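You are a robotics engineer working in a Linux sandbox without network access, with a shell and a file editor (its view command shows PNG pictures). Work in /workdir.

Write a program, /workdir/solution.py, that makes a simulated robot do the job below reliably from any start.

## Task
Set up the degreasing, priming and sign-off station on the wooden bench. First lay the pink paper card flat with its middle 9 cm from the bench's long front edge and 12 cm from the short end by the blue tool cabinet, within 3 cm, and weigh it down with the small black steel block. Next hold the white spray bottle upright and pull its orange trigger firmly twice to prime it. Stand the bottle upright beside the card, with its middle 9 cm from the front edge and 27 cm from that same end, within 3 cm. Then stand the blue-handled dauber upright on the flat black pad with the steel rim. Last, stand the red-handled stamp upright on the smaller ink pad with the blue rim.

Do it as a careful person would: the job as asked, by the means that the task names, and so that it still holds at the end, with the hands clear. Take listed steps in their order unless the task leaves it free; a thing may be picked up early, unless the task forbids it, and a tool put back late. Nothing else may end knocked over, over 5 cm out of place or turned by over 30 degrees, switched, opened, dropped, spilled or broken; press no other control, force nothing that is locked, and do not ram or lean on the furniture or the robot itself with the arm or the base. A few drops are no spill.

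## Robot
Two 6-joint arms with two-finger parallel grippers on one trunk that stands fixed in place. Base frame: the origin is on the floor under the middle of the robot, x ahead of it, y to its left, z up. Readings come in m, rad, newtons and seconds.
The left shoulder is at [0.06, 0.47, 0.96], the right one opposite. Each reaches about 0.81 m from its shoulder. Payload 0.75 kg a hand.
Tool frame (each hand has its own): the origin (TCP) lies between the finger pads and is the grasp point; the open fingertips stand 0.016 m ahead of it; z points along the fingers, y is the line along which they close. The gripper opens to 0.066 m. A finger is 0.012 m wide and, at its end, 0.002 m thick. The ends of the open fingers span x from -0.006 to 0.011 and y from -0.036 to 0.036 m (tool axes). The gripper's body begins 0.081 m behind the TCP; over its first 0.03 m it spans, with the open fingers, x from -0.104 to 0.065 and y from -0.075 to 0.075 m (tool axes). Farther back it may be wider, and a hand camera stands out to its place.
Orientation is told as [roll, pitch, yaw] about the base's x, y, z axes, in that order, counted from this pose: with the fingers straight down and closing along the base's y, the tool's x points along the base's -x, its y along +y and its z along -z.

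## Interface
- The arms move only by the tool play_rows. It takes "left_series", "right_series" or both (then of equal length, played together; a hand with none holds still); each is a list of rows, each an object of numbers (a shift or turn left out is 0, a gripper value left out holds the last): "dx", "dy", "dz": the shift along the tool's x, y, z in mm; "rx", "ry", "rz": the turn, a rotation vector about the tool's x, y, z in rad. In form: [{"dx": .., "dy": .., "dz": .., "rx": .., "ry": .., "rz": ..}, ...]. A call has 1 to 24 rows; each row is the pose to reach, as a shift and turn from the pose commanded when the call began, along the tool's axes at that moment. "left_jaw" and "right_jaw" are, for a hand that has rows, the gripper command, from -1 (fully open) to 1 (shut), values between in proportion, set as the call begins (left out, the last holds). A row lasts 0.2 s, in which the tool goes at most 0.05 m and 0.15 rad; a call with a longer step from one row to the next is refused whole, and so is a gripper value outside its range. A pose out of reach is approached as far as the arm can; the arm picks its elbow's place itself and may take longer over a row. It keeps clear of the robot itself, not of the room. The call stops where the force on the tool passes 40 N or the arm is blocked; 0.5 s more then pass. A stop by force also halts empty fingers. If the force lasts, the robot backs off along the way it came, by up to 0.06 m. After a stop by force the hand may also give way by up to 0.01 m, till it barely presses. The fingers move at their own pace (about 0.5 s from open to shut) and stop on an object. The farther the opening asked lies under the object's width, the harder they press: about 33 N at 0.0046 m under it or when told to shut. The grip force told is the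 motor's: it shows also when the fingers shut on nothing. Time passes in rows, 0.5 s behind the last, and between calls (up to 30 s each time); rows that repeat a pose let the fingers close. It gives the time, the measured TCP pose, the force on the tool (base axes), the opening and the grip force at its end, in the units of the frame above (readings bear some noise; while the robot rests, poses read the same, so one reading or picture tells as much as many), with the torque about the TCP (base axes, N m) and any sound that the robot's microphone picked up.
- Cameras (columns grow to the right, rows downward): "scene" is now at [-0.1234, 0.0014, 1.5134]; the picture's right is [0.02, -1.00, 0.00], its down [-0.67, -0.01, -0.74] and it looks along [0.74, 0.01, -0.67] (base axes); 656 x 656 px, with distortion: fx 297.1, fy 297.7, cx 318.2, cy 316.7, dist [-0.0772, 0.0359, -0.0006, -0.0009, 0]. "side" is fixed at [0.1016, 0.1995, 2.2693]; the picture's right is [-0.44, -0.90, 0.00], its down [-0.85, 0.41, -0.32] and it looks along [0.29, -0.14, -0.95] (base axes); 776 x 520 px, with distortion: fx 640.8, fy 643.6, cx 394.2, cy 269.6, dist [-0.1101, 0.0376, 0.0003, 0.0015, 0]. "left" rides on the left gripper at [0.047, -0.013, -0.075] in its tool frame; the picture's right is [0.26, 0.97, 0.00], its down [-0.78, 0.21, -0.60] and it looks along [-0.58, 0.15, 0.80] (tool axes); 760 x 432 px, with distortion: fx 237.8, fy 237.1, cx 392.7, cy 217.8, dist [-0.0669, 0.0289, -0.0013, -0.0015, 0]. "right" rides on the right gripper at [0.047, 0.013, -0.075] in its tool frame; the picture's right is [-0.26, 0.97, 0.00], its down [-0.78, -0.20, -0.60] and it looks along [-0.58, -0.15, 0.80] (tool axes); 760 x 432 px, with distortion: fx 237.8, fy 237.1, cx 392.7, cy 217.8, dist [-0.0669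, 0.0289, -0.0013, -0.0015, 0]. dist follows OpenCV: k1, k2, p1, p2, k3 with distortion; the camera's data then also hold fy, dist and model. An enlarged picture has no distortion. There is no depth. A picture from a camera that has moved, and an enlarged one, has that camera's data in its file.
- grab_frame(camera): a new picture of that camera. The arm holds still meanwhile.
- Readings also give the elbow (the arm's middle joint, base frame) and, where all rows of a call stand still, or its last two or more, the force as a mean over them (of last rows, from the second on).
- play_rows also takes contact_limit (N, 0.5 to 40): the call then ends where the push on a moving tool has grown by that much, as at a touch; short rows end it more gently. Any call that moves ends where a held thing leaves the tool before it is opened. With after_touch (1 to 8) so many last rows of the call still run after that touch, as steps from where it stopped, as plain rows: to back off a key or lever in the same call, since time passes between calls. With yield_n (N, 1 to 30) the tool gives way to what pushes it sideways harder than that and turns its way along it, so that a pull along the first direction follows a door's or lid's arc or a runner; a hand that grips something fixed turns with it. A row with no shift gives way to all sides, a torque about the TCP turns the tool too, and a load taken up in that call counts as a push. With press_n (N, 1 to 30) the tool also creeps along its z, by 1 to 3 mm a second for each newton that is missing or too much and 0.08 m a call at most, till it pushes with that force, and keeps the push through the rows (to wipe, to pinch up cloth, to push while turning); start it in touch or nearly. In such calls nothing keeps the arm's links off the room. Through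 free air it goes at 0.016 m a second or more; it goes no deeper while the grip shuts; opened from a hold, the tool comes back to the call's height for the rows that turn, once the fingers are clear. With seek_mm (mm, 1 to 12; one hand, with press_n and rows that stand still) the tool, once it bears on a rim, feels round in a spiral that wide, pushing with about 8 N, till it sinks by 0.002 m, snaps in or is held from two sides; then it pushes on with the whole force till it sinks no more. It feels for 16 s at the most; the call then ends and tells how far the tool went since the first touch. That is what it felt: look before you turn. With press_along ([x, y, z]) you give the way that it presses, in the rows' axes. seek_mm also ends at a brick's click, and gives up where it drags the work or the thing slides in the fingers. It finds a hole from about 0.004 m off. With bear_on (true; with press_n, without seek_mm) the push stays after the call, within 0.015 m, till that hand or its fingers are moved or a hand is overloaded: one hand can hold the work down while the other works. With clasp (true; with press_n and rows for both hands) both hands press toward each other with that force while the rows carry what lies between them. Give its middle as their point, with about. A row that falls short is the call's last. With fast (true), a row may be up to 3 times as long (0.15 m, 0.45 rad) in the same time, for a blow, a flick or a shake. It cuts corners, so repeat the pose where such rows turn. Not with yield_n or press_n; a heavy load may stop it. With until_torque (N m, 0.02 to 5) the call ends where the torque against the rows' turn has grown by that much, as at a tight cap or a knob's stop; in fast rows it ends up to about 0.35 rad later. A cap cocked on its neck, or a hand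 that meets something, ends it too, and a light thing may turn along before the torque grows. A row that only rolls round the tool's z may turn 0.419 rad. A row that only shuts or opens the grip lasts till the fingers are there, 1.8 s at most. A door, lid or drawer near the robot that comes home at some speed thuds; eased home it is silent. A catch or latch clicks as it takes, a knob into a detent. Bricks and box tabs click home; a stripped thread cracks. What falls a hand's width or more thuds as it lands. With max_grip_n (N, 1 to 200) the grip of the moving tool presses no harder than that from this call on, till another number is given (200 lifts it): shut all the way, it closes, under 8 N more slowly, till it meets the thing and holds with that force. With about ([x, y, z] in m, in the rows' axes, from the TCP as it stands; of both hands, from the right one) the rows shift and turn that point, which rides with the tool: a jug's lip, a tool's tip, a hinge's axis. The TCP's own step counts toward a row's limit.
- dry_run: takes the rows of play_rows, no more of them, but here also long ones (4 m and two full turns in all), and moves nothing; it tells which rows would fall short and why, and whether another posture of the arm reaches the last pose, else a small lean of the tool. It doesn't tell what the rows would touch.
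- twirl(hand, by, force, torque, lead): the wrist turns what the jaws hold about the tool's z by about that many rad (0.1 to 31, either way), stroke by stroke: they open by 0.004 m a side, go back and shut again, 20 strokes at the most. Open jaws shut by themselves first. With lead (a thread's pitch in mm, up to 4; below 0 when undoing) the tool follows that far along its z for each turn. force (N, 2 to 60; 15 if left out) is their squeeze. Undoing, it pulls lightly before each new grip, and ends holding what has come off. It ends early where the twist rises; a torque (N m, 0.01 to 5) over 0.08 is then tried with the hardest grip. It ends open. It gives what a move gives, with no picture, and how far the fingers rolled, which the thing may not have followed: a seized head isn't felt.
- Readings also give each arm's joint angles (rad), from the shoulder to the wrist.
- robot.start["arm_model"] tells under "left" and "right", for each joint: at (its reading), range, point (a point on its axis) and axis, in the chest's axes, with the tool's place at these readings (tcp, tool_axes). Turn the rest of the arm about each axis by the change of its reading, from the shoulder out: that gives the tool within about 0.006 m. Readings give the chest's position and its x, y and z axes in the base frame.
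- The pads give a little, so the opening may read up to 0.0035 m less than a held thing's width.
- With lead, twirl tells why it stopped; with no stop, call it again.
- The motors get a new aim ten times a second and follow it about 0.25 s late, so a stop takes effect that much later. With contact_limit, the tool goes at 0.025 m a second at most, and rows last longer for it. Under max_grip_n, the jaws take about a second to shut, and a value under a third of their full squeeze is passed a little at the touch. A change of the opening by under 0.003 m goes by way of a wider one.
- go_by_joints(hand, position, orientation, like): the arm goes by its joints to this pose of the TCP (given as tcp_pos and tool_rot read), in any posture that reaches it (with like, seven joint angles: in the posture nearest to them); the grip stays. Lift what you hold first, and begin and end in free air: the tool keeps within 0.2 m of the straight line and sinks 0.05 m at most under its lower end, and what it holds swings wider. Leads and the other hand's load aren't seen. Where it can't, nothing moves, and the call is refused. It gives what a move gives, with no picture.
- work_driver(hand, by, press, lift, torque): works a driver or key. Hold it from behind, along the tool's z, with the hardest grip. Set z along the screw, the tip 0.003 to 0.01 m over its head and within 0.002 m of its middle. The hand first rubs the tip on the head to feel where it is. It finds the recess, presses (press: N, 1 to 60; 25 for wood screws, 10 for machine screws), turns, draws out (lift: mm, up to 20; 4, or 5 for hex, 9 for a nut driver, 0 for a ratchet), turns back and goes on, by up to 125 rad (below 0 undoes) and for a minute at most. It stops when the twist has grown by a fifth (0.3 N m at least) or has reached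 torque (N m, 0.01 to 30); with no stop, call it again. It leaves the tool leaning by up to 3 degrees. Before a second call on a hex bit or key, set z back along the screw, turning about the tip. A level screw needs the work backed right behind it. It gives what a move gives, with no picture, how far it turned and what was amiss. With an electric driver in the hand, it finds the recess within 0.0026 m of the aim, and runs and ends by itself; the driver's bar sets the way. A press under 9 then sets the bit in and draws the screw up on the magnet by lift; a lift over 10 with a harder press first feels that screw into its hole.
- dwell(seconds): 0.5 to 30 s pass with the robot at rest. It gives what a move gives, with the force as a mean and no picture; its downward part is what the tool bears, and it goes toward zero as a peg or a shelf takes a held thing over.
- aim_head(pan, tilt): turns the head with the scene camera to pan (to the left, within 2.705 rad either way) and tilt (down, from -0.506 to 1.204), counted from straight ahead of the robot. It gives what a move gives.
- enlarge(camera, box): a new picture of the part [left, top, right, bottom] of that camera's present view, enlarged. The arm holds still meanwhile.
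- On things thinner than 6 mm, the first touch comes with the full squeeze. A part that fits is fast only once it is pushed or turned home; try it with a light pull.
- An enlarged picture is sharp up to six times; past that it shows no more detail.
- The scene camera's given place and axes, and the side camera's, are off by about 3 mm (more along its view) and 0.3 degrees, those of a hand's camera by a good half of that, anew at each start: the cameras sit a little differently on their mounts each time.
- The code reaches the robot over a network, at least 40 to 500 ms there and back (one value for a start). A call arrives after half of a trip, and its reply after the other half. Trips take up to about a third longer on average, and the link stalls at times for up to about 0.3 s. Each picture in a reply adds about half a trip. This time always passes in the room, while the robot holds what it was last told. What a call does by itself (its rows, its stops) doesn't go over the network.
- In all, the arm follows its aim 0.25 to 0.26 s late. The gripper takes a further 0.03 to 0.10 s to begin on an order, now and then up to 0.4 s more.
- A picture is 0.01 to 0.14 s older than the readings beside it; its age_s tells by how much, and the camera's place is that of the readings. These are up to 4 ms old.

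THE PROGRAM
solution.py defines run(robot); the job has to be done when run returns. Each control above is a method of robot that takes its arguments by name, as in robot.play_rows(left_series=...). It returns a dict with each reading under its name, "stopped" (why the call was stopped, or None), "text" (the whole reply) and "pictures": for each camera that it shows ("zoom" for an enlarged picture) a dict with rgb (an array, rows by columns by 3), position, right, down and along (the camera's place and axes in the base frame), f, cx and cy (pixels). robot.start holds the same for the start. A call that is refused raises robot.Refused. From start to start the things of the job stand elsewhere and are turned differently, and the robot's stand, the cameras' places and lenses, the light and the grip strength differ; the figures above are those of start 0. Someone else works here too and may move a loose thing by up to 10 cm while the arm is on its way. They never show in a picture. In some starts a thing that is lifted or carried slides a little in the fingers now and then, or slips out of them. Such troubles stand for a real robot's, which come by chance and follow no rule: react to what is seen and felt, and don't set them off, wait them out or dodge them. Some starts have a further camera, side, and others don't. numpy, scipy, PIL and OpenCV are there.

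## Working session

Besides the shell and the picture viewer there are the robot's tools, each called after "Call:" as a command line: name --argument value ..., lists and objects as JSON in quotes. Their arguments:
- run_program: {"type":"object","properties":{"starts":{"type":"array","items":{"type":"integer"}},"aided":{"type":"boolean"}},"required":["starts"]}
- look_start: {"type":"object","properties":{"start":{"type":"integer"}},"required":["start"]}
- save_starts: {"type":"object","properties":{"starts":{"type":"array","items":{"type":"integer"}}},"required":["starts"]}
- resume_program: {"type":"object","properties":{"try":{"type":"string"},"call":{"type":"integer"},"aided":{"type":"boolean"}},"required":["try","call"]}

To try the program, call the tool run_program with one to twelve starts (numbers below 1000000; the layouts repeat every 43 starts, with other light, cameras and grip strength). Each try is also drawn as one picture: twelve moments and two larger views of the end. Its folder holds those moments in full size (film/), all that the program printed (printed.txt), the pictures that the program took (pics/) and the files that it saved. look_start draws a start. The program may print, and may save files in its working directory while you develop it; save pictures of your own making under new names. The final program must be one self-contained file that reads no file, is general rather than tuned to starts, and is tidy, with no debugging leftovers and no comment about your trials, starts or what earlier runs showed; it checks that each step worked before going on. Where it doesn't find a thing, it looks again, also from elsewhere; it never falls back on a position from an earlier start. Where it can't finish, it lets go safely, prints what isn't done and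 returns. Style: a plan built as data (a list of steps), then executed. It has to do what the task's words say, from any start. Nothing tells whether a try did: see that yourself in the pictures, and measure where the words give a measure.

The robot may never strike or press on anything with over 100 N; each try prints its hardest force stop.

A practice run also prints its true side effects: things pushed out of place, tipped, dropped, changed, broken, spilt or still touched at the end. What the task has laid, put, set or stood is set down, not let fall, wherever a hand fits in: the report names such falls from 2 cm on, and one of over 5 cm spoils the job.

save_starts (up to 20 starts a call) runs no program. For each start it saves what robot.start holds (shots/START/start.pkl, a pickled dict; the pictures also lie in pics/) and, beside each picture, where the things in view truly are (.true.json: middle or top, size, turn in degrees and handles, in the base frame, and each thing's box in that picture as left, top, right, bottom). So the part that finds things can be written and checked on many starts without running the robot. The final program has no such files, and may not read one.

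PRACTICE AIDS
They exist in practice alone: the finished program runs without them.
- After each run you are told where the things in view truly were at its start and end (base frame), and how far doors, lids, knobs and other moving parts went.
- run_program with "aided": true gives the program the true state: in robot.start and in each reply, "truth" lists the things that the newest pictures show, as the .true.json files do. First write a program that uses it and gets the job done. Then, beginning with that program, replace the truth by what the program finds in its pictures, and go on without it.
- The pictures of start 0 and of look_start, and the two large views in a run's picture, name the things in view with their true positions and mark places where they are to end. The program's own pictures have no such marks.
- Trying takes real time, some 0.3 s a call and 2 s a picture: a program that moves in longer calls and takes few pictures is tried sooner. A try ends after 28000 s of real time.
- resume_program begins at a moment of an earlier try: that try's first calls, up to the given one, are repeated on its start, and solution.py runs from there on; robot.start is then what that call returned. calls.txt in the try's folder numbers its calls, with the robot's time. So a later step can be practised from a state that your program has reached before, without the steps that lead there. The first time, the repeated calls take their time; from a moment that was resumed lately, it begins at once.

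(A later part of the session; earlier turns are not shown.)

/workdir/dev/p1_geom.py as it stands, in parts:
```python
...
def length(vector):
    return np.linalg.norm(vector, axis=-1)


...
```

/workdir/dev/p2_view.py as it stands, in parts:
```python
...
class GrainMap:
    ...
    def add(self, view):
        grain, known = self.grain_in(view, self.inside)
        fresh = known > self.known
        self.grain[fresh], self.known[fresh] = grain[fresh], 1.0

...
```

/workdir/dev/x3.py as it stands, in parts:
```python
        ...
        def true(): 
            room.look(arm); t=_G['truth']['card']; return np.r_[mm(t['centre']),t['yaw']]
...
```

Call:
run_program --starts '[124,125,127,129,134,136,137,138,139,140,141,142]' --aided true

```text
start 124: the program ran to its end; ended at 310 s after 207 calls; force stops 0; side effects: ink pad was pushed out of place; picture: runs/026_start124/film.png
truly, at the start (base frame, m): index card middle [0.509, -0.088, 0.901], turned 180.0 degrees; fitting bench top top [0.78, 0.85, 0.9], turned -90.0 degrees; setting block middle [0.48, -0.32, 0.912], turned 180.0 degrees; spray bottle middle [0.505, 0.026, 1.035], turned 90.0 degrees; spray bottle trigger middle [0.505, -0.01, 1.125], turned to -0.0 degrees (shut 0.0, open 20.0); primer dauber middle [0.487, 0.31, 0.942], turned -64.0 degrees; primer pad middle [0.513, 0.168, 0.909], turned 114.0 degrees; rubber stamp middle [0.566, -0.299, 0.939], turned -94.0 degrees; ink pad middle [0.542, -0.2, 0.907], turned 17.0 degrees
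truly, at the end (base frame, m): index card middle [0.519, -0.227, 0.901], turned 178.0 degrees; fitting bench top top [0.78, 0.85, 0.9], turned -90.0 degrees; setting block middle [0.521, -0.242, 0.915], turned 179.0 degrees; spray bottle middle [0.518, -0.066, 1.035], turned 89.0 degrees; spray bottle trigger middle [0.518, -0.102, 1.125], turned to -0.0 degrees (shut 0.0, open 20.0); primer dauber middle [0.51, 0.167, 0.961], turned -68.0 degrees; primer pad middle [0.513, 0.168, 0.909], turned 114.0 degrees; rubber stamp middle [0.485, -0.165, 0.954], turned -19.0 degrees; ink pad middle [0.49, -0.162, 0.908], turned -1.0 degrees; plastic cup middle [0.55, 0.56, 0.95], turned 180.0 degrees; kitchen scale tare button middle [0.514, 0.725, 0.919], slid to -0.0 (shut 0.0, open 0.002)
truly, parts that move: spray bottle trigger turns from 0 (shut) to 20 (open) degrees: -0 at the start, -0 to 11.7 on the way, -0 at the end; kitchen scale tare button slides from 0 (shut) to 2 (open) mm: -0 at the start, -0 to -0 on the way, -0 at the end; warming oven heat dial turns from 0 (shut) to 270 (open) degrees: -0 at the start, -0 to -0 on the way, -0 at the end; warming oven door turns from 0 (shut) to 110 (open) degrees: 0 at the start, 0 to 0 on the way, 0 at the end; right fitting bench drawer slides from 0 (shut) to 465 (open) mm: 0 at the start, 0 to 0 on the way, 0 at the end
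Planning anew: the ink pad is not where it was.
Planning anew: the block is not where it was.
Planning anew: the block is not where it was.
All steps are done.

start 125: the program ran to its end; ended at 260 s after 162 calls; force stops 0; side effects: none; picture: runs/026_start125/film.png
truly, at the start (base frame, m): index card middle [0.444, -0.295, 0.901], turned 180.0 degrees; fitting bench top top [0.73, 0.8, 0.9], turned -90.0 degrees; setting block middle [0.455, -0.385, 0.912], turned -6.0 degrees; spray bottle middle [0.434, -0.033, 1.035], turned 90.0 degrees; spray bottle trigger middle [0.434, -0.069, 1.125], turned to -0.0 degrees (shut 0.0, open 20.0); primer dauber middle [0.505, 0.193, 0.942], turned 103.0 degrees; primer pad middle [0.419, 0.192, 0.909], turned -97.0 degrees; rubber stamp middle [0.534, -0.314, 0.939], turned 99.0 degrees; ink pad middle [0.657, -0.298, 0.907], turned 15.0 degrees; plastic cup middle [0.5, 0.51, 0.95], turned 180.0 degrees; kitchen scale tare button middle [0.464, 0.675, 0.919], slid to -0.0 (shut 0.0, open 0.002); adhesive nozzle middle [0.64, 0.455, 0.93], turned 180.0 degrees; adhesive nozzle middle [0.67, 0.535, 0.93], turned 180.0 degrees; kitchen scale middle [0.55, 0.73, 0.909], turned -90.0 degrees; sponge middle [0.7, 0.35, 0.916]; adhesive nozzle middle [0.745, 0.48, 0.93], turned 180.0 degrees
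truly, at the end (base frame, m): index card middle [0.474, -0.277, 0.901], turned -180.0 degrees; fitting bench top top [0.73, 0.8, 0.9], turned -90.0 degrees; setting block middle [0.478, -0.275, 0.915], turned 0.0 degrees; spray bottle middle [0.466, -0.12, 1.035], turned 86.0 degrees; spray bottle trigger middle [0.463, -0.157, 1.125], turned to -0.0 degrees (shut 0.0, open 20.0); primer dauber middle [0.417, 0.19, 0.961], turned 87.0 degrees; primer pad middle [0.419, 0.192, 0.909], turned -97.0 degrees; rubber stamp middle [0.651, -0.3, 0.953], turned 89.0 degrees; ink pad middle [0.658, -0.298, 0.907], turned 15.0 degrees; plastic cup middle [0.5, 0.51, 0.95], turned 180.0 degrees; kitchen scale tare button middle [0.464, 0.675, 0.919], slid to -0.0 (shut 0.0, open 0.002); kitchen scale middle [0.55, 0.73, 0.909], turned -90.0 degrees; adhesive nozzle middle [0.64, 0.455, 0.93], turned 180.0 degrees
truly, parts that move: spray bottle trigger turns from 0 (shut) to 20 (open) degrees: -0 at the start, -0 to 20 on the way, -0 at the end; kitchen scale tare button slides from 0 (shut) to 2 (open) mm: -0 at the start, -0 to -0 on the way, -0 at the end; warming oven door turns from 0 (shut) to 110 (open) degrees: 0 at the start, 0 to 0 on the way, 0 at the end; warming oven heat dial turns from 0 (shut) to 270 (open) degrees: -0 at the start, -0 to -0 on the way, -0 at the end; right fitting bench drawer slides from 0 (shut) to 465 (open) mm: 0 at the start, 0 to 0 on the way, 0 at the end
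All steps are done.

start 127: the program ran to its end; ended at 205 s after 99 calls; force stops 0; side effects: none; picture: runs/026_start127/film.png
truly, at the start (base frame, m): index card middle [0.4, -0.13, 0.901], turned 180.0 degrees; fitting bench top top [0.68, 0.85, 0.9], turned -90.0 degrees; setting block middle [0.38, -0.32, 0.912], turned 180.0 degrees; spray bottle middle [0.431, -0.031, 1.035], turned 90.0 degrees; spray bottle trigger middle [0.431, -0.067, 1.125], turned to -0.0 degrees (shut 0.0, open 20.0); primer dauber middle [0.386, 0.412, 0.942], turned -12.0 degrees; primer pad middle [0.423, 0.217, 0.909], turned 17.0 degrees; rubber stamp middle [0.518, -0.256, 0.939], turned 114.0 degrees; ink pad middle [0.421, -0.221, 0.907], turned -168.0 degrees; warming oven door middle [0.661, -0.134, 1.215], turned to 0.0 degrees (shut 0.0, open 110.0); warming oven heat dial middle [0.644, -0.24, 0.972], turned to -0.0 degrees (shut 0.0, open 270.0); measuring jug middle [0.63, 0.24, 0.972], turned 20.0 degrees
truly, at the end (base frame, m): index card middle [0.4, -0.13, 0.901], turned 180.0 degrees; fitting bench top top [0.68, 0.85, 0.9], turned -90.0 degrees; setting block middle [0.38, -0.32, 0.912], turned 180.0 degrees; spray bottle middle [0.431, -0.031, 1.035], turned 90.0 degrees; spray bottle trigger middle [0.431, -0.067, 1.125], turned to -0.0 degrees (shut 0.0, open 20.0); primer dauber middle [0.386, 0.412, 0.942], turned -12.0 degrees; primer pad middle [0.423, 0.217, 0.909], turned 17.0 degrees; rubber stamp middle [0.518, -0.256, 0.939], turned 114.0 degrees; ink pad middle [0.428, -0.219, 0.907], turned -168.0 degrees; plastic cup middle [0.45, 0.56, 0.95], turned 180.0 degrees; kitchen scale tare button middle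 [0.414, 0.725, 0.919], slid to -0.0 (shut 0.0, open 0.002); adhesive nozzle middle [0.59, 0.505, 0.93], turned 180.0 degrees; kitchen scale middle [0.5, 0.78, 0.909], turned -90.0 degrees; adhesive nozzle middle [0.62, 0.585, 0.93], turned 180.0 degrees
truly, parts that move: spray bottle trigger turns from 0 (shut) to 20 (open) degrees: -0 at the start, -0 to -0 on the way, -0 at the end; warming oven door turns from 0 (shut) to 110 (open) degrees: 0 at the start, 0 to 0 on the way, 0 at the end; warming oven heat dial turns from 0 (shut) to 270 (open) degrees: -0 at the start, -0 to -0 on the way, -0 at the end; kitchen scale tare button slides from 0 (shut) to 2 (open) mm: -0 at the start, -0 to -0 on the way, -0 at the end; right fitting bench drawer slides from 0 (shut) to 465 (open) mm: 0 at the start, 0 to 0 on the way, 0 at the end
Setback: something is in the way of the right hand.
Planning anew: the dauber is not where it was.
Planning anew: the dauber is not where it was.
Planning anew: the dauber is not where it was.
Planning anew: the dauber is not where it was.
Setback: something is in the way of the right hand.
Planning anew: the dauber is not where it was.
Planning anew: the dauber is not where it was.
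Planning anew: the dauber is not where it was.
Planning anew: the dauber is not where it was.
Setback: something is in the way of the right hand.
Setback: no spot was found to set the ink pad aside.
Setback: no spot was found to set the ink pad aside.
Planning anew: the dauber is not where it was.
Setback: no spot was found to set the ink pad aside.
Setback: no spot was found to set the ink pad aside.
Stopping: there were too many setbacks.
Not done: lay the card at its place; weigh the card down with the block; hold the bottle upright and pull its trigger twice; stand the bottle beside the card; stand the dauber on the primer pad; stand the stamp on the ink pad.

start 129: the program ran to its end; ended at 196 s after 140 calls; force stops 0; side effects: none; picture: runs/026_start129/film.png
truly, at the start (base frame, m): index card middle [0.465, -0.085, 0.901], turned 180.0 degrees; fitting bench top top [0.73, 0.85, 0.9], turned -90.0 degrees; setting block middle [0.451, -0.327, 0.912], turned 18.0 degrees; spray bottle middle [0.418, 0.055, 1.035], turned 90.0 degrees; spray bottle trigger middle [0.418, 0.019, 1.125], turned to -0.0 degrees (shut 0.0, open 20.0); primer dauber middle [0.421, 0.372, 0.942], turned 98.0 degrees; primer pad middle [0.513, 0.131, 0.909], turned -98.0 degrees; rubber stamp middle [0.581, -0.167, 0.939], turned 151.0 degrees; ink pad middle [0.597, -0.247, 0.907], turned 176.0 degrees
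truly, at the end (base frame, m): index card middle [0.472, -0.23, 0.901], turned 180.0 degrees; fitting bench top top [0.73, 0.85, 0.9], turned -90.0 degrees; setting block middle [0.472, -0.229, 0.915], turned 30.0 degrees; spray bottle middle [0.473, -0.078, 1.035], turned 93.0 degrees; spray bottle trigger middle [0.475, -0.115, 1.125], turned to -0.0 degrees (shut 0.0, open 20.0); primer dauber middle [0.515, 0.136, 0.961], turned 92.0 degrees; primer pad middle [0.513, 0.131, 0.909], turned -98.0 degrees; rubber stamp middle [0.6, -0.247, 0.953], turned 146.0 degrees; ink pad middle [0.597, -0.247, 0.907], turned 176.0 degrees; plastic cup middle [0.5, 0.56, 0.95], turned 180.0 degrees; kitchen scale tare button middle [0.464, 0.725, 0.919], slid to -0.0 (shut 0.0, open 0.002); kitchen scale middle [0.55, 0.78, 0.909], turned -90.0 degrees; adhesive nozzle middle [0.64, 0.505, 0.93], turned 180.0 degrees
truly, parts that move: spray bottle trigger turns from 0 (shut) to 20 (open) degrees: -0 at the start, -0 to 20 on the way, -0 at the end; kitchen scale tare button slides from 0 (shut) to 2 (open) mm: -0 at the start, -0 to -0 on the way, -0 at the end; warming oven heat dial turns from 0 (shut) to 270 (open) degrees: -0 at the start, -0 to -0 on the way, -0 at the end; warming oven door turns from 0 (shut) to 110 (open) degrees: 0 at the start, 0 to 0 on the way, 0 at the end; right fitting bench drawer slides from 0 (shut) to 465 (open) mm: 0 at the start, 0 to 0 on the way, 0 at the end
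All steps are done.

start 134: the program ran to its end; ended at 280 s after 187 calls; force stops 0; side effects: none; picture: runs/026_start134/film.png
truly, at the start (base frame, m): index card middle [0.507, -0.148, 0.901], turned 180.0 degrees; fitting bench top top [0.78, 0.8, 0.9], turned -90.0 degrees; setting block middle [0.48, -0.37, 0.912], turned 180.0 degrees; spray bottle middle [0.468, 0.069, 1.035], turned 90.0 degrees; spray bottle trigger middle [0.468, 0.033, 1.125], turned to -0.0 degrees (shut 0.0, open 20.0); primer dauber middle [0.581, 0.343, 0.942], turned 39.0 degrees; primer pad middle [0.54, 0.21, 0.909], turned -69.0 degrees; rubber stamp middle [0.713, -0.347, 0.939], turned 36.0 degrees; ink pad middle [0.55, -0.285, 0.907], turned 73.0 degrees; plastic cup middle [0.55, 0.51, 0.95], turned 180.0 degrees; kitchen scale tare button middle [0.514, 0.675, 0.919], slid to -0.0 (shut 0.0, open 0.002)
truly, at the end (base frame, m): index card middle [0.504, -0.278, 0.901], turned -180.0 degrees; fitting bench top top [0.78, 0.8, 0.9], turned -90.0 degrees; setting block middle [0.489, -0.277, 0.915], turned -119.0 degrees; spray bottle middle [0.521, -0.122, 1.035], turned 93.0 degrees; spray bottle trigger middle [0.523, -0.158, 1.125], turned to -0.0 degrees (shut 0.0, open 20.0); primer dauber middle [0.538, 0.211, 0.961], turned 71.0 degrees; primer pad middle [0.54, 0.21, 0.909], turned -69.0 degrees; rubber stamp middle [0.595, -0.283, 0.954], turned 81.0 degrees; ink pad middle [0.591, -0.284, 0.908], turned 83.0 degrees; plastic cup middle [0.55, 0.51, 0.95], turned 180.0 degrees; kitchen scale tare button middle [0.514, 0.675, 0.919], slid to -0.0 (shut 0.0, open 0.002)
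truly, parts that move: spray bottle trigger turns from 0 (shut) to 20 (open) degrees: -0 at the start, -0 to 20 on the way, -0 at the end; kitchen scale tare button slides from 0 (shut) to 2 (open) mm: -0 at the start, -0 to -0 on the way, -0 at the end; warming oven door turns from 0 (shut) to 110 (open) degrees: 0 at the start, 0 to 0 on the way, 0 at the end; warming oven heat dial turns from 0 (shut) to 270 (open) degrees: -0 at the start, -0 to -0 on the way, -0 at the end; right fitting bench drawer slides from 0 (shut) to 465 (open) mm: 0 at the start, 0 to 0 on the way, 0 at the end
All steps are done.

start 136: the program ran to its end; ended at 222 s after 144 calls; force stops 0; side effects: none; picture: runs/026_start136/film.png
truly, at the start (base frame, m): index card middle [0.44, -0.139, 0.901], turned 180.0 degrees; fitting bench top top [0.73, 0.85, 0.9], turned -90.0 degrees; setting block middle [0.465, -0.337, 0.912], turned -4.0 degrees; spray bottle middle [0.485, 0.002, 1.035], turned 90.0 degrees; spray bottle trigger middle [0.485, -0.034, 1.125], turned to -0.0 degrees (shut 0.0, open 20.0); primer dauber middle [0.511, 0.341, 0.942], turned -62.0 degrees; primer pad middle [0.49, 0.165, 0.909], turned -59.0 degrees; rubber stamp middle [0.618, -0.246, 0.939], turned -27.0 degrees; ink pad middle [0.636, -0.077, 0.907], turned -23.0 degrees
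truly, at the end (base frame, m): index card middle [0.476, -0.23, 0.901], turned 180.0 degrees; fitting bench top top [0.73, 0.85, 0.9], turned -90.0 degrees; setting block middle [0.478, -0.229, 0.915], turned 1.0 degrees; spray bottle middle [0.474, -0.071, 1.035], turned 85.0 degrees; spray bottle trigger middle [0.47, -0.108, 1.125], turned to -0.0 degrees (shut 0.0, open 20.0); primer dauber middle [0.49, 0.163, 0.961], turned -60.0 degrees; primer pad middle [0.49, 0.165, 0.909], turned -59.0 degrees; rubber stamp middle [0.639, -0.076, 0.953], turned -11.0 degrees; ink pad middle [0.637, -0.077, 0.907], turned -23.0 degrees; plastic cup middle [0.5, 0.56, 0.95], turned 180.0 degrees; kitchen scale tare button middle [0.464, 0.725, 0.919], slid to -0.0 (shut 0.0, open 0.002); adhesive nozzle middle [0.64, 0.505, 0.93], turned 180.0 degrees; kitchen scale middle [0.55, 0.78, 0.909], turned -90.0 degrees
truly, parts that move: spray bottle trigger turns from 0 (shut) to 20 (open) degrees: -0 at the start, -0 to 20 on the way, -0 at the end; kitchen scale tare button slides from 0 (shut) to 2 (open) mm: -0 at the start, -0 to -0 on the way, -0 at the end; warming oven heat dial turns from 0 (shut) to 270 (open) degrees: -0 at the start, -0 to -0 on the way, -0 at the end; right fitting bench drawer slides from 0 (shut) to 465 (open) mm: 0 at the start, 0 to 0 on the way, 0 at the end; warming oven door turns from 0 (shut) to 110 (open) degrees: 0 at the start, 0 to 0 on the way, 0 at the end
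All steps are done.

start 137: the program ran to its end; ended at 280 s after 184 calls; force stops 0; side effects: none; picture: runs/026_start137/film.png
truly, at the start (base frame, m): index card middle [0.567, -0.18, 0.901], turned -180.0 degrees; fitting bench top top [0.83, 0.75, 0.9], turned -90.0 degrees; setting block middle [0.53, -0.42, 0.912], turned -180.0 degrees; spray bottle middle [0.522, -0.082, 1.035], turned 90.0 degrees; spray bottle trigger middle [0.522, -0.118, 1.125], turned to -0.0 degrees (shut 0.0, open 20.0); primer dauber middle [0.544, 0.274, 0.942], turned 59.0 degrees; primer pad middle [0.572, 0.152, 0.909], turned -117.0 degrees; rubber stamp middle [0.565, -0.301, 0.939], turned 125.0 degrees; ink pad middle [0.733, -0.234, 0.907], turned -83.0 degrees; plastic cup middle [0.6, 0.46, 0.95], turned -180.0 degrees; kitchen scale tare button middle [0.564, 0.625, 0.919], slid to -0.0 (shut 0.0, open 0.002); kitchen scale middle [0.65, 0.68, 0.909], turned -90.0 degrees; adhesive nozzle middle [0.74, 0.405, 0.93], turned -180.0 degrees; adhesive nozzle middle [0.77, 0.485, 0.93], turned -180.0 degrees
truly, at the end (base frame, m): index card middle [0.574, -0.331, 0.901], turned -179.0 degrees; fitting bench top top [0.83, 0.75, 0.9], turned -90.0 degrees; setting block middle [0.574, -0.329, 0.915], turned 151.0 degrees; spray bottle middle [0.574, -0.18, 1.035], turned 85.0 degrees; spray bottle trigger middle [0.571, -0.217, 1.125], turned to -0.0 degrees (shut 0.0, open 20.0); primer dauber middle [0.571, 0.151, 0.961], turned 61.0 degrees; primer pad middle [0.572, 0.152, 0.909], turned -117.0 degrees; rubber stamp middle [0.734, -0.236, 0.953], turned 131.0 degrees; ink pad middle [0.733, -0.234, 0.907], turned -83.0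 degrees; kitchen scale tare button middle [0.564, 0.625, 0.919], slid to -0.0 (shut 0.0, open 0.002); plastic cup middle [0.6, 0.46, 0.95], turned -180.0 degrees
truly, parts that move: spray bottle trigger turns from 0 (shut) to 20 (open) degrees: -0 at the start, -0 to 20 on the way, -0 at the end; kitchen scale tare button slides from 0 (shut) to 2 (open) mm: -0 at the start, -0 to -0 on the way, -0 at the end; warming oven heat dial turns from 0 (shut) to 270 (open) degrees: -0 at the start, -0 to -0 on the way, -0 at the end; warming oven door turns from 0 (shut) to 110 (open) degrees: 0 at the start, 0 to 0 on the way, 0 at the end; right fitting bench drawer slides from 0 (shut) to 465 (open) mm: 0 at the start, 0 to 0 on the way, 0 at the end
Planning anew: the card is not where it was.
All steps are done.

start 138: the program ran to its end; ended at 370 s after 186 calls; force stops 0; side effects: none; picture: runs/026_start138/film.png
truly, at the start (base frame, m): index card middle [0.434, -0.218, 0.901], turned -180.0 degrees; fitting bench top top [0.73, 0.75, 0.9], turned -90.0 degrees; setting block middle [0.43, -0.42, 0.912], turned -180.0 degrees; spray bottle middle [0.427, -0.023, 1.035], turned 90.0 degrees; spray bottle trigger middle [0.427, -0.059, 1.125], turned to -0.0 degrees (shut 0.0, open 20.0); primer dauber middle [0.487, 0.369, 0.942], turned 170.0 degrees; primer pad middle [0.451, 0.137, 0.909], turned -49.0 degrees; rubber stamp middle [0.409, -0.353, 0.939], turned 79.0 degrees; ink pad middle [0.558, -0.408, 0.907], turned -74.0 degrees; plastic cup middle [0.5, 0.46, 0.95], turned -180.0 degrees; kitchen scale tare button middle [0.464, 0.625, 0.919], slid to -0.0 (shut 0.0, open 0.002); adhesive nozzle middle [0.64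, 0.405, 0.93], turned -180.0 degrees; kitchen scale middle [0.55, 0.68, 0.909], turned -90.0 degrees; adhesive nozzle middle [0.67, 0.485, 0.93], turned -180.0 degrees; sponge middle [0.7, 0.3, 0.916]; adhesive nozzle middle [0.745, 0.43, 0.93], turned -180.0 degrees
truly, at the end (base frame, m): index card middle [0.476, -0.322, 0.901], turned -177.0 degrees; fitting bench top top [0.73, 0.75, 0.9], turned -90.0 degrees; setting block middle [0.475, -0.324, 0.915], turned -177.0 degrees; spray bottle middle [0.477, -0.178, 1.035], turned 87.0 degrees; spray bottle trigger middle [0.476, -0.214, 1.125], turned to -0.0 degrees (shut 0.0, open 20.0); primer dauber middle [0.45, 0.137, 0.961], turned 128.0 degrees; primer pad middle [0.451, 0.137, 0.909], turned -49.0 degrees; rubber stamp middle [0.56, -0.407, 0.953], turned 104.0 degrees; ink pad middle [0.559, -0.408, 0.907], turned -74.0 degrees; kitchen scale tare button middle [0.464, 0.625, 0.919], slid to -0.0 (shut 0.0, open 0.002); plastic cup middle [0.5, 0.46, 0.95], turned -180.0 degrees; kitchen scale middle [0.55, 0.68, 0.909], turned -90.0 degrees
truly, parts that move: spray bottle trigger turns from 0 (shut) to 20 (open) degrees: -0 at the start, -0 to 20 on the way, -0 at the end; kitchen scale tare button slides from 0 (shut) to 2 (open) mm: -0 at the start, -0 to -0 on the way, -0 at the end; warming oven door turns from 0 (shut) to 110 (open) degrees: 0 at the start, 0 to 0 on the way, 0 at the end; warming oven heat dial turns from 0 (shut) to 270 (open) degrees: -0 at the start, -0 to -0 on the way, -0 at the end; right fitting bench drawer slides from 0 (shut) to 465 (open) mm: 0 at the start, 0 to 0 on the way, 0 at the end
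All steps are done.

start 139: the program ran to its end; ended at 255 s after 166 calls; force stops 0; side effects: none; picture: runs/026_start139/film.png
truly, at the start (base frame, m): index card middle [0.434, -0.118, 0.901], turned -180.0 degrees; fitting bench top top [0.73, 0.85, 0.9], turned -90.0 degrees; setting block middle [0.452, -0.328, 0.912], turned 0.0 degrees; spray bottle middle [0.459, -0.001, 1.035], turned 90.0 degrees; spray bottle trigger middle [0.459, -0.037, 1.125], turned to -0.0 degrees (shut 0.0, open 20.0); primer dauber middle [0.548, 0.402, 0.942], turned 69.0 degrees; primer pad middle [0.432, 0.185, 0.909], turned -53.0 degrees; rubber stamp middle [0.48, -0.215, 0.939], turned 24.0 degrees; ink pad middle [0.614, -0.239, 0.907], turned 5.0 degrees; warming oven door middle [0.711, -0.134, 1.215], turned to 0.0 degrees (shut 0.0, open 110.0); warming oven heat dial middle [0.694, -0.24, 0.972], turned to -0.0 degrees (shut 0.0, open 270.0)
truly, at the end (base frame, m): index card middle [0.471, -0.231, 0.901], turned 179.0 degrees; fitting bench top top [0.73, 0.85, 0.9], turned -90.0 degrees; setting block middle [0.475, -0.227, 0.915], turned 0.0 degrees; spray bottle middle [0.487, -0.091, 1.035], turned 86.0 degrees; spray bottle trigger middle [0.485, -0.128, 1.125], turned to -0.0 degrees (shut 0.0, open 20.0); primer dauber middle [0.431, 0.188, 0.961], turned 95.0 degrees; primer pad middle [0.432, 0.185, 0.909], turned -53.0 degrees; rubber stamp middle [0.616, -0.237, 0.953], turned 2.0 degrees; ink pad middle [0.615, -0.238, 0.907], turned 4.0 degrees; plastic cup middle [0.5, 0.56, 0.95], turned -180.0 degrees; kitchen scale tare button middle [0.464, 0.725, 0.919], slid to -0.0 (shut 0.0, open 0.002); adhesive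 nozzle middle [0.64, 0.505, 0.93], turned -180.0 degrees; kitchen scale middle [0.55, 0.78, 0.909], turned -90.0 degrees
truly, parts that move: spray bottle trigger turns from 0 (shut) to 20 (open) degrees: -0 at the start, -0 to 20 on the way, -0 at the end; warming oven door turns from 0 (shut) to 110 (open) degrees: 0 at the start, 0 to 0 on the way, 0 at the end; warming oven heat dial turns from 0 (shut) to 270 (open) degrees: -0 at the start, -0 to -0 on the way, -0 at the end; kitchen scale tare button slides from 0 (shut) to 2 (open) mm: -0 at the start, -0 to -0 on the way, -0 at the end; right fitting bench drawer slides from 0 (shut) to 465 (open) mm: 0 at the start, 0 to 0 on the way, 0 at the end
All steps are done.

start 140: the program ran to its end; ended at 311 s after 162 calls; force stops 0; side effects: none; picture: runs/026_start140/film.png
truly, at the start (base frame, m): index card middle [0.493, -0.178, 0.901], turned 180.0 degrees; fitting bench top top [0.78, 0.85, 0.9], turned -90.0 degrees; setting block middle [0.48, -0.32, 0.912], turned 180.0 degrees; spray bottle middle [0.502, 0.031, 1.035], turned 90.0 degrees; spray bottle trigger middle [0.502, -0.005, 1.125], turned to -0.0 degrees (shut 0.0, open 20.0); primer dauber middle [0.512, 0.333, 0.942], turned 152.0 degrees; primer pad middle [0.51, 0.221, 0.909], turned 30.0 degrees; rubber stamp middle [0.519, -0.271, 0.939], turned -4.0 degrees; ink pad middle [0.702, -0.175, 0.907], turned -67.0 degrees
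truly, at the end (base frame, m): index card middle [0.525, -0.215, 0.901], turned 180.0 degrees; fitting bench top top [0.78, 0.85, 0.9], turned -90.0 degrees; setting block middle [0.528, -0.215, 0.915], turned -179.0 degrees; spray bottle middle [0.523, -0.064, 1.035], turned 92.0 degrees; spray bottle trigger middle [0.524, -0.1, 1.125], turned to -0.0 degrees (shut 0.0, open 20.0); primer dauber middle [0.508, 0.224, 0.961], turned -170.0 degrees; primer pad middle [0.51, 0.221, 0.909], turned 30.0 degrees; rubber stamp middle [0.702, -0.177, 0.953], turned -37.0 degrees; ink pad middle [0.702, -0.175, 0.907], turned -67.0 degrees; plastic cup middle [0.55, 0.56, 0.95], turned 180.0 degrees; kitchen scale tare button middle [0.514, 0.725, 0.919], slid to -0.0 (shut 0.0, open 0.002)
truly, parts that move: spray bottle trigger turns from 0 (shut) to 20 (open) degrees: -0 at the start, -0 to 20 on the way, -0 at the end; kitchen scale tare button slides from 0 (shut) to 2 (open) mm: -0 at the start, -0 to -0 on the way, -0 at the end; warming oven heat dial turns from 0 (shut) to 270 (open) degrees: -0 at the start, -0 to -0 on the way, -0 at the end; warming oven door turns from 0 (shut) to 110 (open) degrees: 0 at the start, 0 to 0 on the way, 0 at the end; right fitting bench drawer slides from 0 (shut) to 465 (open) mm: 0 at the start, 0 to 0 on the way, 0 at the end
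All steps are done.

start 141: the program ran to its end; ended at 312 s after 199 calls; force stops 0; side effects: none; picture: runs/026_start141/film.png
truly, at the start (base frame, m): index card middle [0.431, -0.214, 0.901], turned -180.0 degrees; fitting bench top top [0.73, 0.8, 0.9], turned -90.0 degrees; setting block middle [0.466, -0.381, 0.912], turned 107.0 degrees; spray bottle middle [0.44, -0.043, 1.035], turned 90.0 degrees; spray bottle trigger middle [0.44, -0.079, 1.125], turned to -0.0 degrees (shut 0.0, open 20.0); primer dauber middle [0.501, 0.254, 0.942], turned 130.0 degrees; primer pad middle [0.508, 0.112, 0.909], turned -80.0 degrees; rubber stamp middle [0.598, -0.354, 0.939], turned 121.0 degrees; ink pad middle [0.563, -0.238, 0.907], turned 174.0 degrees; plastic cup middle [0.5, 0.51, 0.95], turned -180.0 degrees; kitchen scale tare button middle [0.464, 0.675, 0.919], slid to -0.0 (shut 0.0, open 0.002); adhesive nozzle middle [0.64, 0.455, 0.93], turned -180.0 degrees; adhesive nozzle middle [0.67, 0.535, 0.93], turned -180.0 degrees; kitchen scale middle [0.55, 0.73, 0.909], turned -90.0 degrees; sponge middle [0.7, 0.35, 0.916]; adhesive nozzle middle [0.745, 0.48, 0.93], turned -180.0 degrees
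truly, at the end (base frame, m): index card middle [0.456, -0.279, 0.901], turned -180.0 degrees; fitting bench top top [0.73, 0.8, 0.9], turned -90.0 degrees; setting block middle [0.46, -0.28, 0.915], turned 120.0 degrees; spray bottle middle [0.483, -0.123, 1.035], turned 88.0 degrees; spray bottle trigger middle [0.481, -0.159, 1.125], turned to -0.0 degrees (shut 0.0, open 20.0); primer dauber middle [0.508, 0.113, 0.961], turned 99.0 degrees; primer pad middle [0.508, 0.112, 0.909], turned -81.0 degrees; rubber stamp middle [0.581, -0.252, 0.953], turned 144.0 degrees; ink pad middle [0.579, -0.251, 0.907], turned 163.0 degrees; plastic cup middle [0.5, 0.51, 0.95], turned -180.0 degrees; kitchen scale tare button middle [0.464, 0.675, 0.919], slid to -0.0 (shut 0.0, open 0.002); kitchen scale middle [0.55, 0.73, 0.909], turned -90.0 degrees; adhesive nozzle middle [0.64, 0.455, 0.93], turned -180.0 degrees
truly, parts that move: spray bottle trigger turns from 0 (shut) to 20 (open) degrees: -0 at the start, -0 to 20 on the way, -0 at the end; kitchen scale tare button slides from 0 (shut) to 2 (open) mm: -0 at the start, -0 to -0 on the way, -0 at the end; warming oven door turns from 0 (shut) to 110 (open) degrees: 0 at the start, 0 to 0 on the way, 0 at the end; warming oven heat dial turns from 0 (shut) to 270 (open) degrees: -0 at the start, -0 to -0 on the way, -0 at the end; right fitting bench drawer slides from 0 (shut) to 465 (open) mm: 0 at the start, 0 to 0 on the way, 0 at the end
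All steps are done.

start 142: the program ran to its end; ended at 303 s after 190 calls; force stops 0; side effects: none; picture: runs/026_start142/film.png
truly, at the start (base frame, m): index card middle [0.494, -0.172, 0.901], turned 180.0 degrees; fitting bench top top [0.73, 0.75, 0.9], turned -90.0 degrees; setting block middle [0.457, -0.433, 0.912], turned -118.0 degrees; spray bottle middle [0.46, -0.02, 1.035], turned 90.0 degrees; spray bottle trigger middle [0.46, -0.056, 1.125], turned to -0.0 degrees (shut 0.0, open 20.0); primer dauber middle [0.486, 0.361, 0.942], turned 172.0 degrees; primer pad middle [0.428, 0.221, 0.909], turned 102.0 degrees; rubber stamp middle [0.448, -0.344, 0.939], turned 90.0 degrees; ink pad middle [0.663, -0.192, 0.907], turned -55.0 degrees; plastic cup middle [0.5, 0.46, 0.95], turned 180.0 degrees; kitchen scale tare button middle [0.464, 0.625, 0.919], slid to -0.0 (shut 0.0, open 0.002); adhesive nozzle middle [0.64, 0.405, 0.93], turned 180.0 degrees; kitchen scale middle [0.55, 0.68, 0.909], turned -90.0 degrees; adhesive nozzle middle [0.67, 0.485, 0.93], turned 180.0 degrees; sponge middle [0.7, 0.3, 0.916]; adhesive nozzle middle [0.745, 0.43, 0.93], turned 180.0 degrees
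truly, at the end (base frame, m): index card middle [0.472, -0.33, 0.901], turned 177.0 degrees; fitting bench top top [0.73, 0.75, 0.9], turned -90.0 degrees; setting block middle [0.476, -0.328, 0.915], turned -93.0 degrees; spray bottle middle [0.476, -0.179, 1.035], turned 104.0 degrees; spray bottle trigger middle [0.485, -0.215, 1.125], turned to -0.0 degrees (shut 0.0, open 20.0); primer dauber middle [0.428, 0.219, 0.961], turned 112.0 degrees; primer pad middle [0.428, 0.221, 0.909], turned 102.0 degrees; rubber stamp middle [0.667, -0.191, 0.953], turned 109.0 degrees; ink pad middle [0.664, -0.191, 0.907], turned -55.0 degrees; kitchen scale tare button middle [0.464, 0.625, 0.919], slid to -0.0 (shut 0.0, open 0.002); plastic cup middle [0.5, 0.46, 0.95], turned 180.0 degrees; kitchen scale middle [0.55, 0.68, 0.909], turned -90.0 degrees
truly, parts that move: spray bottle trigger turns from 0 (shut) to 20 (open) degrees: -0 at the start, -0 to 20 on the way, -0 at the end; kitchen scale tare button slides from 0 (shut) to 2 (open) mm: -0 at the start, -0 to -0 on the way, -0 at the end; warming oven door turns from 0 (shut) to 110 (open) degrees: 0 at the start, 0 to 0 on the way, 0 at the end; warming oven heat dial turns from 0 (shut) to 270 (open) degrees: -0 at the start, -0 to -0 on the way, -0 at the end; right fitting bench drawer slides from 0 (shut) to 465 (open) mm: 0 at the start, 0 to 0 on the way, 0 at the end
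All steps are done.
```

```bash
cd /workdir; grep -v "look right  fix\|play r\|   at \|slid" runs/026_start127/trace.txt | head -24 | cut -c1-150; echo ...; sed -n '/^\[16\]/,/^\[20\]/p' runs/026_start127/trace.txt | cut -c1-200 | head -14
```

```text
[1] play l 21  t 4.9 F [1.7, -0.7, -1.8] gap 0.0659 0.1  
[7]   search dauber head [ 380.3 -347.7  900. ] true (array([386., 412., 942.]), 0)
[7]   search block head [385.3 410.6 900. ] true (array([ 380., -320.,  912.]), 0)
[7]   head dauber seen (0.94, 0.82) moved [5.4 2.2] 1 true [  -0.4 -757.6]
[7]   head block seen (0.77, 1.0) moved [-0.8 -2. ] -4 true [  4.5 728.6]
[7] STEP lay the card at its place
[7] choose card NONE [] 0.0
[7] choose card NONE ['stamp'] 0.0
[7] choose card NONE ['dauber'] 0.0
[7] choose card right head 0 tilt 30 top False turn 0 goal [ 78.1 107.9   0. ] lift 0.0 0.2
[7] choose ink pad right head 11 tilt 15 top False turn 29 goal [220. 200.   0.] lift 45.0 2.3
[12]   hand ink pad seen (0.73, 1.0) moved [0.4 0.3] 0 true [-4.1 -0.9]
[12]   hand dauber seen (0.79, 0.88) moved [0. 0.] 0 true [  -0.4 -757.6]
[14]   hand ink pad seen (0.75, 1.0) moved [-0.8 -0.2] 1 true [-5. -1.]
[14]   hand dauber gone (0.38, 0.79) moved [0. 0.] 0 true [  -0.4 -757.6]
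[15]   head dauber seen (0.95, 0.78) moved [-1.2 -3. ] 0 true [  -1.6 -760.6]
[17]   hand ink pad seen (0.77, 1.0) moved [0. 0.] 0 true [-5. -1.]
[19] TROUBLE something is in the way of the right hand
[25]   head dauber seen (0.92, 0.79) moved [-0.8  0.4] 1 true [  -2.4 -760.2]
[25]   head block seen (0.76, 1.0) moved [0.9 2.1] 2 true [  5.4 730.7]
[25]   head dauber seen (0.94, 0.82) moved [2.  2.2] -1 true [  -0.4 -758. ]
[25]   head block seen (0.77, 1.0) moved [-1.3 -2. ] -3 true [  4.1 728.7]
[25] STEP lay the card at its place
[25] choose card NONE [] 0.0
...
[16] play r 3  t 34.8 F [1.0, 1.6, 5.9] gap 0.0661 0.1  
[16]    at [ 408.9 -222.4   39.8] miss [-1.9  0.8  0.1] [ 0.1 -0.1 -0.2] dq [ 5. -4.  6. -3. -4. 10.] lead [ -6.  13.   6.   3.  -8. -10.]
[17] look right  fix [0.4 0.1 0.1] [-0. -0.  0.] err [  3.  -1.   1. -36.  -3.  37.  -7.   1.  -2.] 0.6
[17]   hand ink pad seen (0.77, 1.0) moved [0. 0.] 0 true [-5. -1.]
[18] play r 2  t 37.2 F [-4.9, -0.8, 13.9] gap 0.0661 0.2  
[18]    at [ 416.7 -221.3   27.4] miss [0.6 0.7 8. ] [ 0.4 -0.9  0.5] dq [  1. -17.  -1.  -3.   0.  -6.] lead [-8. 31.  7. -1. -8. -4.]
[19] play r 6  t 39.1 F [1.2, 0.0, -8.6] gap 0.0661 0.1  
[19]    at [ 410.3 -221.7   38.8] miss [ 1.   0.6 -1. ] [0.2 0.3 0.1] dq [-3.  6. -5.  7.  1. -7.] lead [  3. -27.  -5.  -4.  -1.   6.]
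[19] TROUBLE something is in the way of the right hand
[20] play r 6  t 41.1 F [1.4, 1.0, -7.4] gap 0.0661 0.0  
```

```bash
cd /workdir; grep -v "look right  fix\|play r\|   at \|slid" runs/026_start124/trace.txt | sed -n '/STEP weigh/,/STEP stand the dauber/p' | grep -v "look left\|hand block seen" | cut -c1-170 | head -60
```

```text
[56] STEP weigh the card down with the block
[56] choose block right head -2 tilt 30 top True turn 2 goal [ 83.9 108.1   1. ] lift 26.0 0.6
[78] DONE True {'card': [84.0, 124.0], 'block': [87.0, 107.0]}
[78] STEP put the ink pad back, if it was in the way
[78] choose ink pad right head -11 tilt 30 top True turn 7 goal [ 50.8 185.4   0. ] lift 26.0 0.5
[81]   hand ink pad seen (0.76, 1.0) moved [0.5 0. ] 0 true [7.4 2.4]
[83]   hand ink pad seen (0.78, 1.0) moved [-0.5  0. ] 0 true [6.9 2.4]
[85]   hand ink pad seen (0.73, 1.0) moved [0.1 0.3] 0 true [7.1 2.8]
[98] TROUBLE the block is not where it was
[103]   hand ink pad seen (0.62, 1.0) moved [-1.1  0.8] 2 true [-2.7 -1.3]
[105] STEP weigh the card down with the block
[105] choose block right head -6 tilt 30 top True turn -54 goal [ 95.2 112.7   1. ] lift 26.0 0.4
[109] TROUBLE the block is not where it was
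[109] STEP hold the bottle upright and pull its trigger twice
[109] choose bottle left head -61 tilt 90 top True turn 0 goal [ 90.2 278.    0. ] lift 24.0 0.3
[112] play l 1 {'left_jaw': -0.67} t 178.6 F [-1.3, -1.4, -2.0] gap 0.055 0.0  
[114] play l 22  t 183.9 F [2.3, 0.7, 4.1] gap 0.055 0.0  
[116] play l 6  t 187.1 F [-12.0, 6.7, 0.4] gap 0.055 0.0  
[118]   hand bottle seen (0.93, 0.68) moved [-1.6 -0.8] -2 true [3.6 6.3]
[119] play l 7  t 190.0 F [-10.9, 10.1, -0.4] gap 0.055 0.0  
[121]   hand bottle seen (0.94, 0.63) moved [-1.1 -0.5] -4 true [2.7 6.7]
[122] play l 3  t 192.1 F [-11.3, 11.7, -0.3] gap 0.055 0.0  
[123]   hand bottle seen (0.95, 0.53) moved [-0.5 -0.2] 0 true [2.2 6.5]
[124] play l 2  t 193.9 F [-7.7, 7.5, 3.3] gap 0.055 0.0  
[125] play l 1 {'left_jaw': 1.0} t 194.9 F [-7.8, 6.6, 1.1] gap 0.0271 22.8  
[126] play l 6  t 196.8 F [-10.3, 10.5, -9.5] gap 0.0279 23.1  
[127] play l 6  t 198.6 F [-14.9, 19.6, -5.6] gap 0.0247 23.3  
[132]   trigger moved [-2.4  0.  -7.5] z 23.0 [(1, None, [0.919, 1.192]), (None, -0.0, None)]
[135]   trigger moved [0.  0.  0.5] z 23.5 [(1, None, [0.919, 1.191]), (None, -0.0, None)]
[137]   trigger moved [ 0.   0.  -0.5] z 23.0 [(1, None, [0.919, 1.191]), (None, -0.0, None)]
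[143]   trigger moved [-0.4 -0.  -0.5] z 21.5 [(1, None, [0.917, 1.19]), (None, -0.0, None)]
[146]   trigger moved [0. 0. 0.] z 21.5 [(1, None, [0.917, 1.19]), (None, -0.0, None)]
[150] DONE True {'bottle': [90.0, 280.0]}
[150] STEP stand the bottle beside the card
[151] play l 6  t 230.0 F [7.9, -9.0, 10.2] gap 0.0251 22.7  
[152] play l 1 {'left_jaw': -0.36} t 231.0 F [0.8, -0.3, 3.7] gap 0.045 0.0  
[153] play l 6  t 232.8 F [14.1, -15.8, -2.4] gap 0.045 0.0  
[154]   head bottle seen (0.91, 0.69) moved [-5.8  8.9] -2 true [5. 7.]
[154] DONE True {'bottle': [84.0, 287.0]}
[154] STEP stand the dauber on the primer pad
```

```bash
cd /workdir; grep -v "look right  fix\|play r\|   at \|slid" runs/026_start124/trace.txt | sed -n '1,/STEP weigh/p' | grep "ink pad\|TROUBLE" | cut -c1-130 | head -9; sed -n '/^\[137\]/,/^\[148\]/p' runs/026_start124/trace.txt | grep -v "look\|trigger" | cut -c1-150; echo; grep -h -B1 -A1 "click" runs/026_start125/trace.txt | cut -c1-150; grep -c click runs/026*/trace.txt | cut -d_ -f2 | tr '\n' ' '
```

```text
[7] choose ink pad right head 17 tilt 30 top True turn 0 goal [220. 200.   0.] lift 26.0 0.2
[13]   hand ink pad seen (0.74, 1.0) moved [0.  0.5] 0 true [5.8 2.4]
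[15]   hand ink pad gone (0.66, 1.0) moved [0. 0.] 0 true [51.8  5.4]
[16]   head ink pad gone (-0.0, 0.0) moved [0. 0.] 0 true [62.8  5.4]
[16]   search ink pad head [ 492.8 -201.8  900. ] true (array([ 485., -203.,  907.]), 0)
[16] TROUBLE the ink pad is not where it was
[16] choose ink pad right head 17 tilt 30 top True turn -29 goal [220. 160.   0.] lift 26.0 0.2
[18]   hand ink pad seen (0.7, 1.0) moved [-2.1  0.9] -1 true [5.7 2.1]
[20]   hand ink pad seen (0.71, 1.0) moved [-0.5 -0.7] 0 true [5.2 1.4]
[138] play r 4  t 211.8 F [-14.2, -21.6, -0.1] gap 0.0037 0.0  {'heard': 'click'}
[138]    at [ 543.2 -107.6  226.5] miss [ 17.  -24.    3.7] [ 0.4 -0.1 -2.8] dq [-50.  -7.   4.   5.   3.  -1.] lead [ 56.  13. -10.  -4.  -9.   3.]
[139] play r 6  t 213.6 F [19.0, 6.6, -0.6] gap 0.0039 0.2  
[139]    at [ 525.  -152.7  234.1] miss [-1.4 -1.4  1.8] [ 0.1 -0.5  0. ] dq [-2. -8.  7.  1.  2. -9.] lead [  2. -32.   2. -10.  -0.   2.]
[140] play r 2  t 214.6 F [-17.7, -4.4, -2.2] gap 0.0039 0.1  
[140]    at [ 528.3 -150.1  228.2] miss [ 0.1  1.  -2.9] [-0.1  0.5  0.4] dq [ 1.  8. -5. -3.  6.  7.] lead [ 7.  5. -8. -8. -6.  4.]
[141] play r 2  t 215.6 F [19.9, 4.6, 0.3] gap 0.0039 0.0  
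[141]    at [ 529.  -151.8  234.3] miss [ 0.8 -0.7  3.2] [ 0.1 -0.6 -0.3] dq [-1. -4. -2.  2. -4. -3.] lead [  2. -36.  10.   1.  -9.  -1.]
[142] play r 2  t 216.6 F [2.4, 0.1, 2.5] gap 0.0039 0.0  
[142]    at [ 526.6 -150.1  232. ] miss [-1.6  1.   1. ] [-0.2  0.4  0. ] dq [ 3. -5.  2. -3. -2. 10.] lead [ 5. -4.  8. -6.  0. -3.]
[144] play r 2  t 217.8 F [-16.6, -5.4, -2.2] gap 0.0039 0.1  
[144]    at [ 530.4 -137.3  226.4] miss [ 2.   0.9 -3. ] [ 0.1  0.2 -0.2] dq [ 1.  8. -2.  4. -5. -4.] lead [ 4.  7. -7.  0. -3. -8.]
[145] play r 2  t 218.8 F [10.5, 3.8, -4.0] gap 0.0039 0.1  
[145]    at [ 527.7 -139.6  230.5] miss [-0.7 -1.5  1.2] [-0.3  0.1  0.3] dq [-3. -2. -4. -8.  7.  8.] lead [  1. -36.   7.  -2.  -1.  -7.]
[147] play r 4  t 220.4 F [-14.6, -22.9, 0.9] gap 0.0036 0.0  {'heard': 'click'}
[147]    at [ 545.5 -106.3  226.6] miss [ 18.  -22.9   5.4] [ 0.7 -0.2 -3. ] dq [-48.  -6.  -0.  12.  -3.  -2.] lead [55. 15. -3. -4. -6. -5.]
[148] play r 6  t 222.2 F [19.9, 6.4, 0.0] gap 0.0041 0.0  

[100]   trigger moved [ 0.6  0.  -0.5] z 31.7 [(1, None, [0.931, 1.202]), (None, -0.0, None)]
[101] play r 4  t 164.0 F [-14.7, -21.8, -1.4] gap 0.0053 0.1  {'heard': 'click'}
[101]    at [ 473.2 -139.1  236.6] miss [ 14.6 -16.8   5.3] [ 0.2 -0.6 -2.6] dq [-41.  -5.  -9.   0.  -4.   2.] lead [46. 13. -5. -1. -3. -5.]
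--
[106]   trigger moved [0. 0. 0.] z 28.9 [(0, None, [0.929, 1.199]), (None, -0.0, None)]
[107] play r 4  t 170.3 F [-14.9, -22.9, -3.0] gap 0.0049 0.0  {'heard': 'click'}
[107]    at [ 472.9 -138.6  226.3] miss [ 14.5 -16.7  -2.2] [-0.1 -0.1 -2.7] dq [-40.   0.   6.   3.  -8.  -9.] lead [ 45.   7. -13.  -2.  -4.   8.]
start124/trace.txt:2 start125/trace.txt:2 start127/trace.txt:0 start129/trace.txt:2 start134/trace.txt:2 start136/trace.txt:2 start137/trace.txt:2 start138/trace.txt:2 start139/trace.txt:2 start140/trace.txt:2 start141/trace.txt:2 start142/trace.txt:2 
```

```bash
cd /workdir; cat > dev/t29.py <<'E'
exec(open('/workdir/dev/lib.py').read())
# jumps of true places between looks, of things that were not held
for run in sorted(glob.glob('runs/0[12][0-9]_start*')):
    last={}; touched=set(); out=[]
    for f in sorted(glob.glob(run+'/look*.pkl')):
        try: d=pickle.load(open(f,'rb'))
        except Exception: continue
        if not last:
            s=int(run.split('start')[1])%43
            for t in json.load(open(glob.glob(f'shots/{s}/pics/*scene.true.json')[0])):
                pass
        if d.get('held'): touched.add(d['held'])
        for n,t in d.get('truth',{}).items():
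            c=np.array(t['centre'][:2])
            if n in last and length(c-last[n])>0.02 and 'pad' in n and n not in touched: out.append(f"{n}@{f[-7:-4]} {length(c-last[n])*1000:.0f}")
            last[n]=c
    if out: print(run[5:],out,'later held' if 'ink pad' in touched else '')
E
sed -i '/if not last:/,/pass/d' dev/t29.py; python3 dev/t29.py; grep -h "TROUBLE.*not where" runs/02[2-6]*/trace.txt | sed 's/.*TROUBLE//' | sort | uniq -c
```

```text
017_start41 ['ink pad@019 93'] 
020_start21 ['ink pad@035 43', 'ink pad@037 53'] later held
020_start34 ['ink pad@180 64'] 
026_start124 ['ink pad@015 46'] later held
      3  the block is not where it was
      2  the card is not where it was
     10  the dauber is not where it was
      4  the ink pad is not where it was
      2  the stamp is not where it was
```

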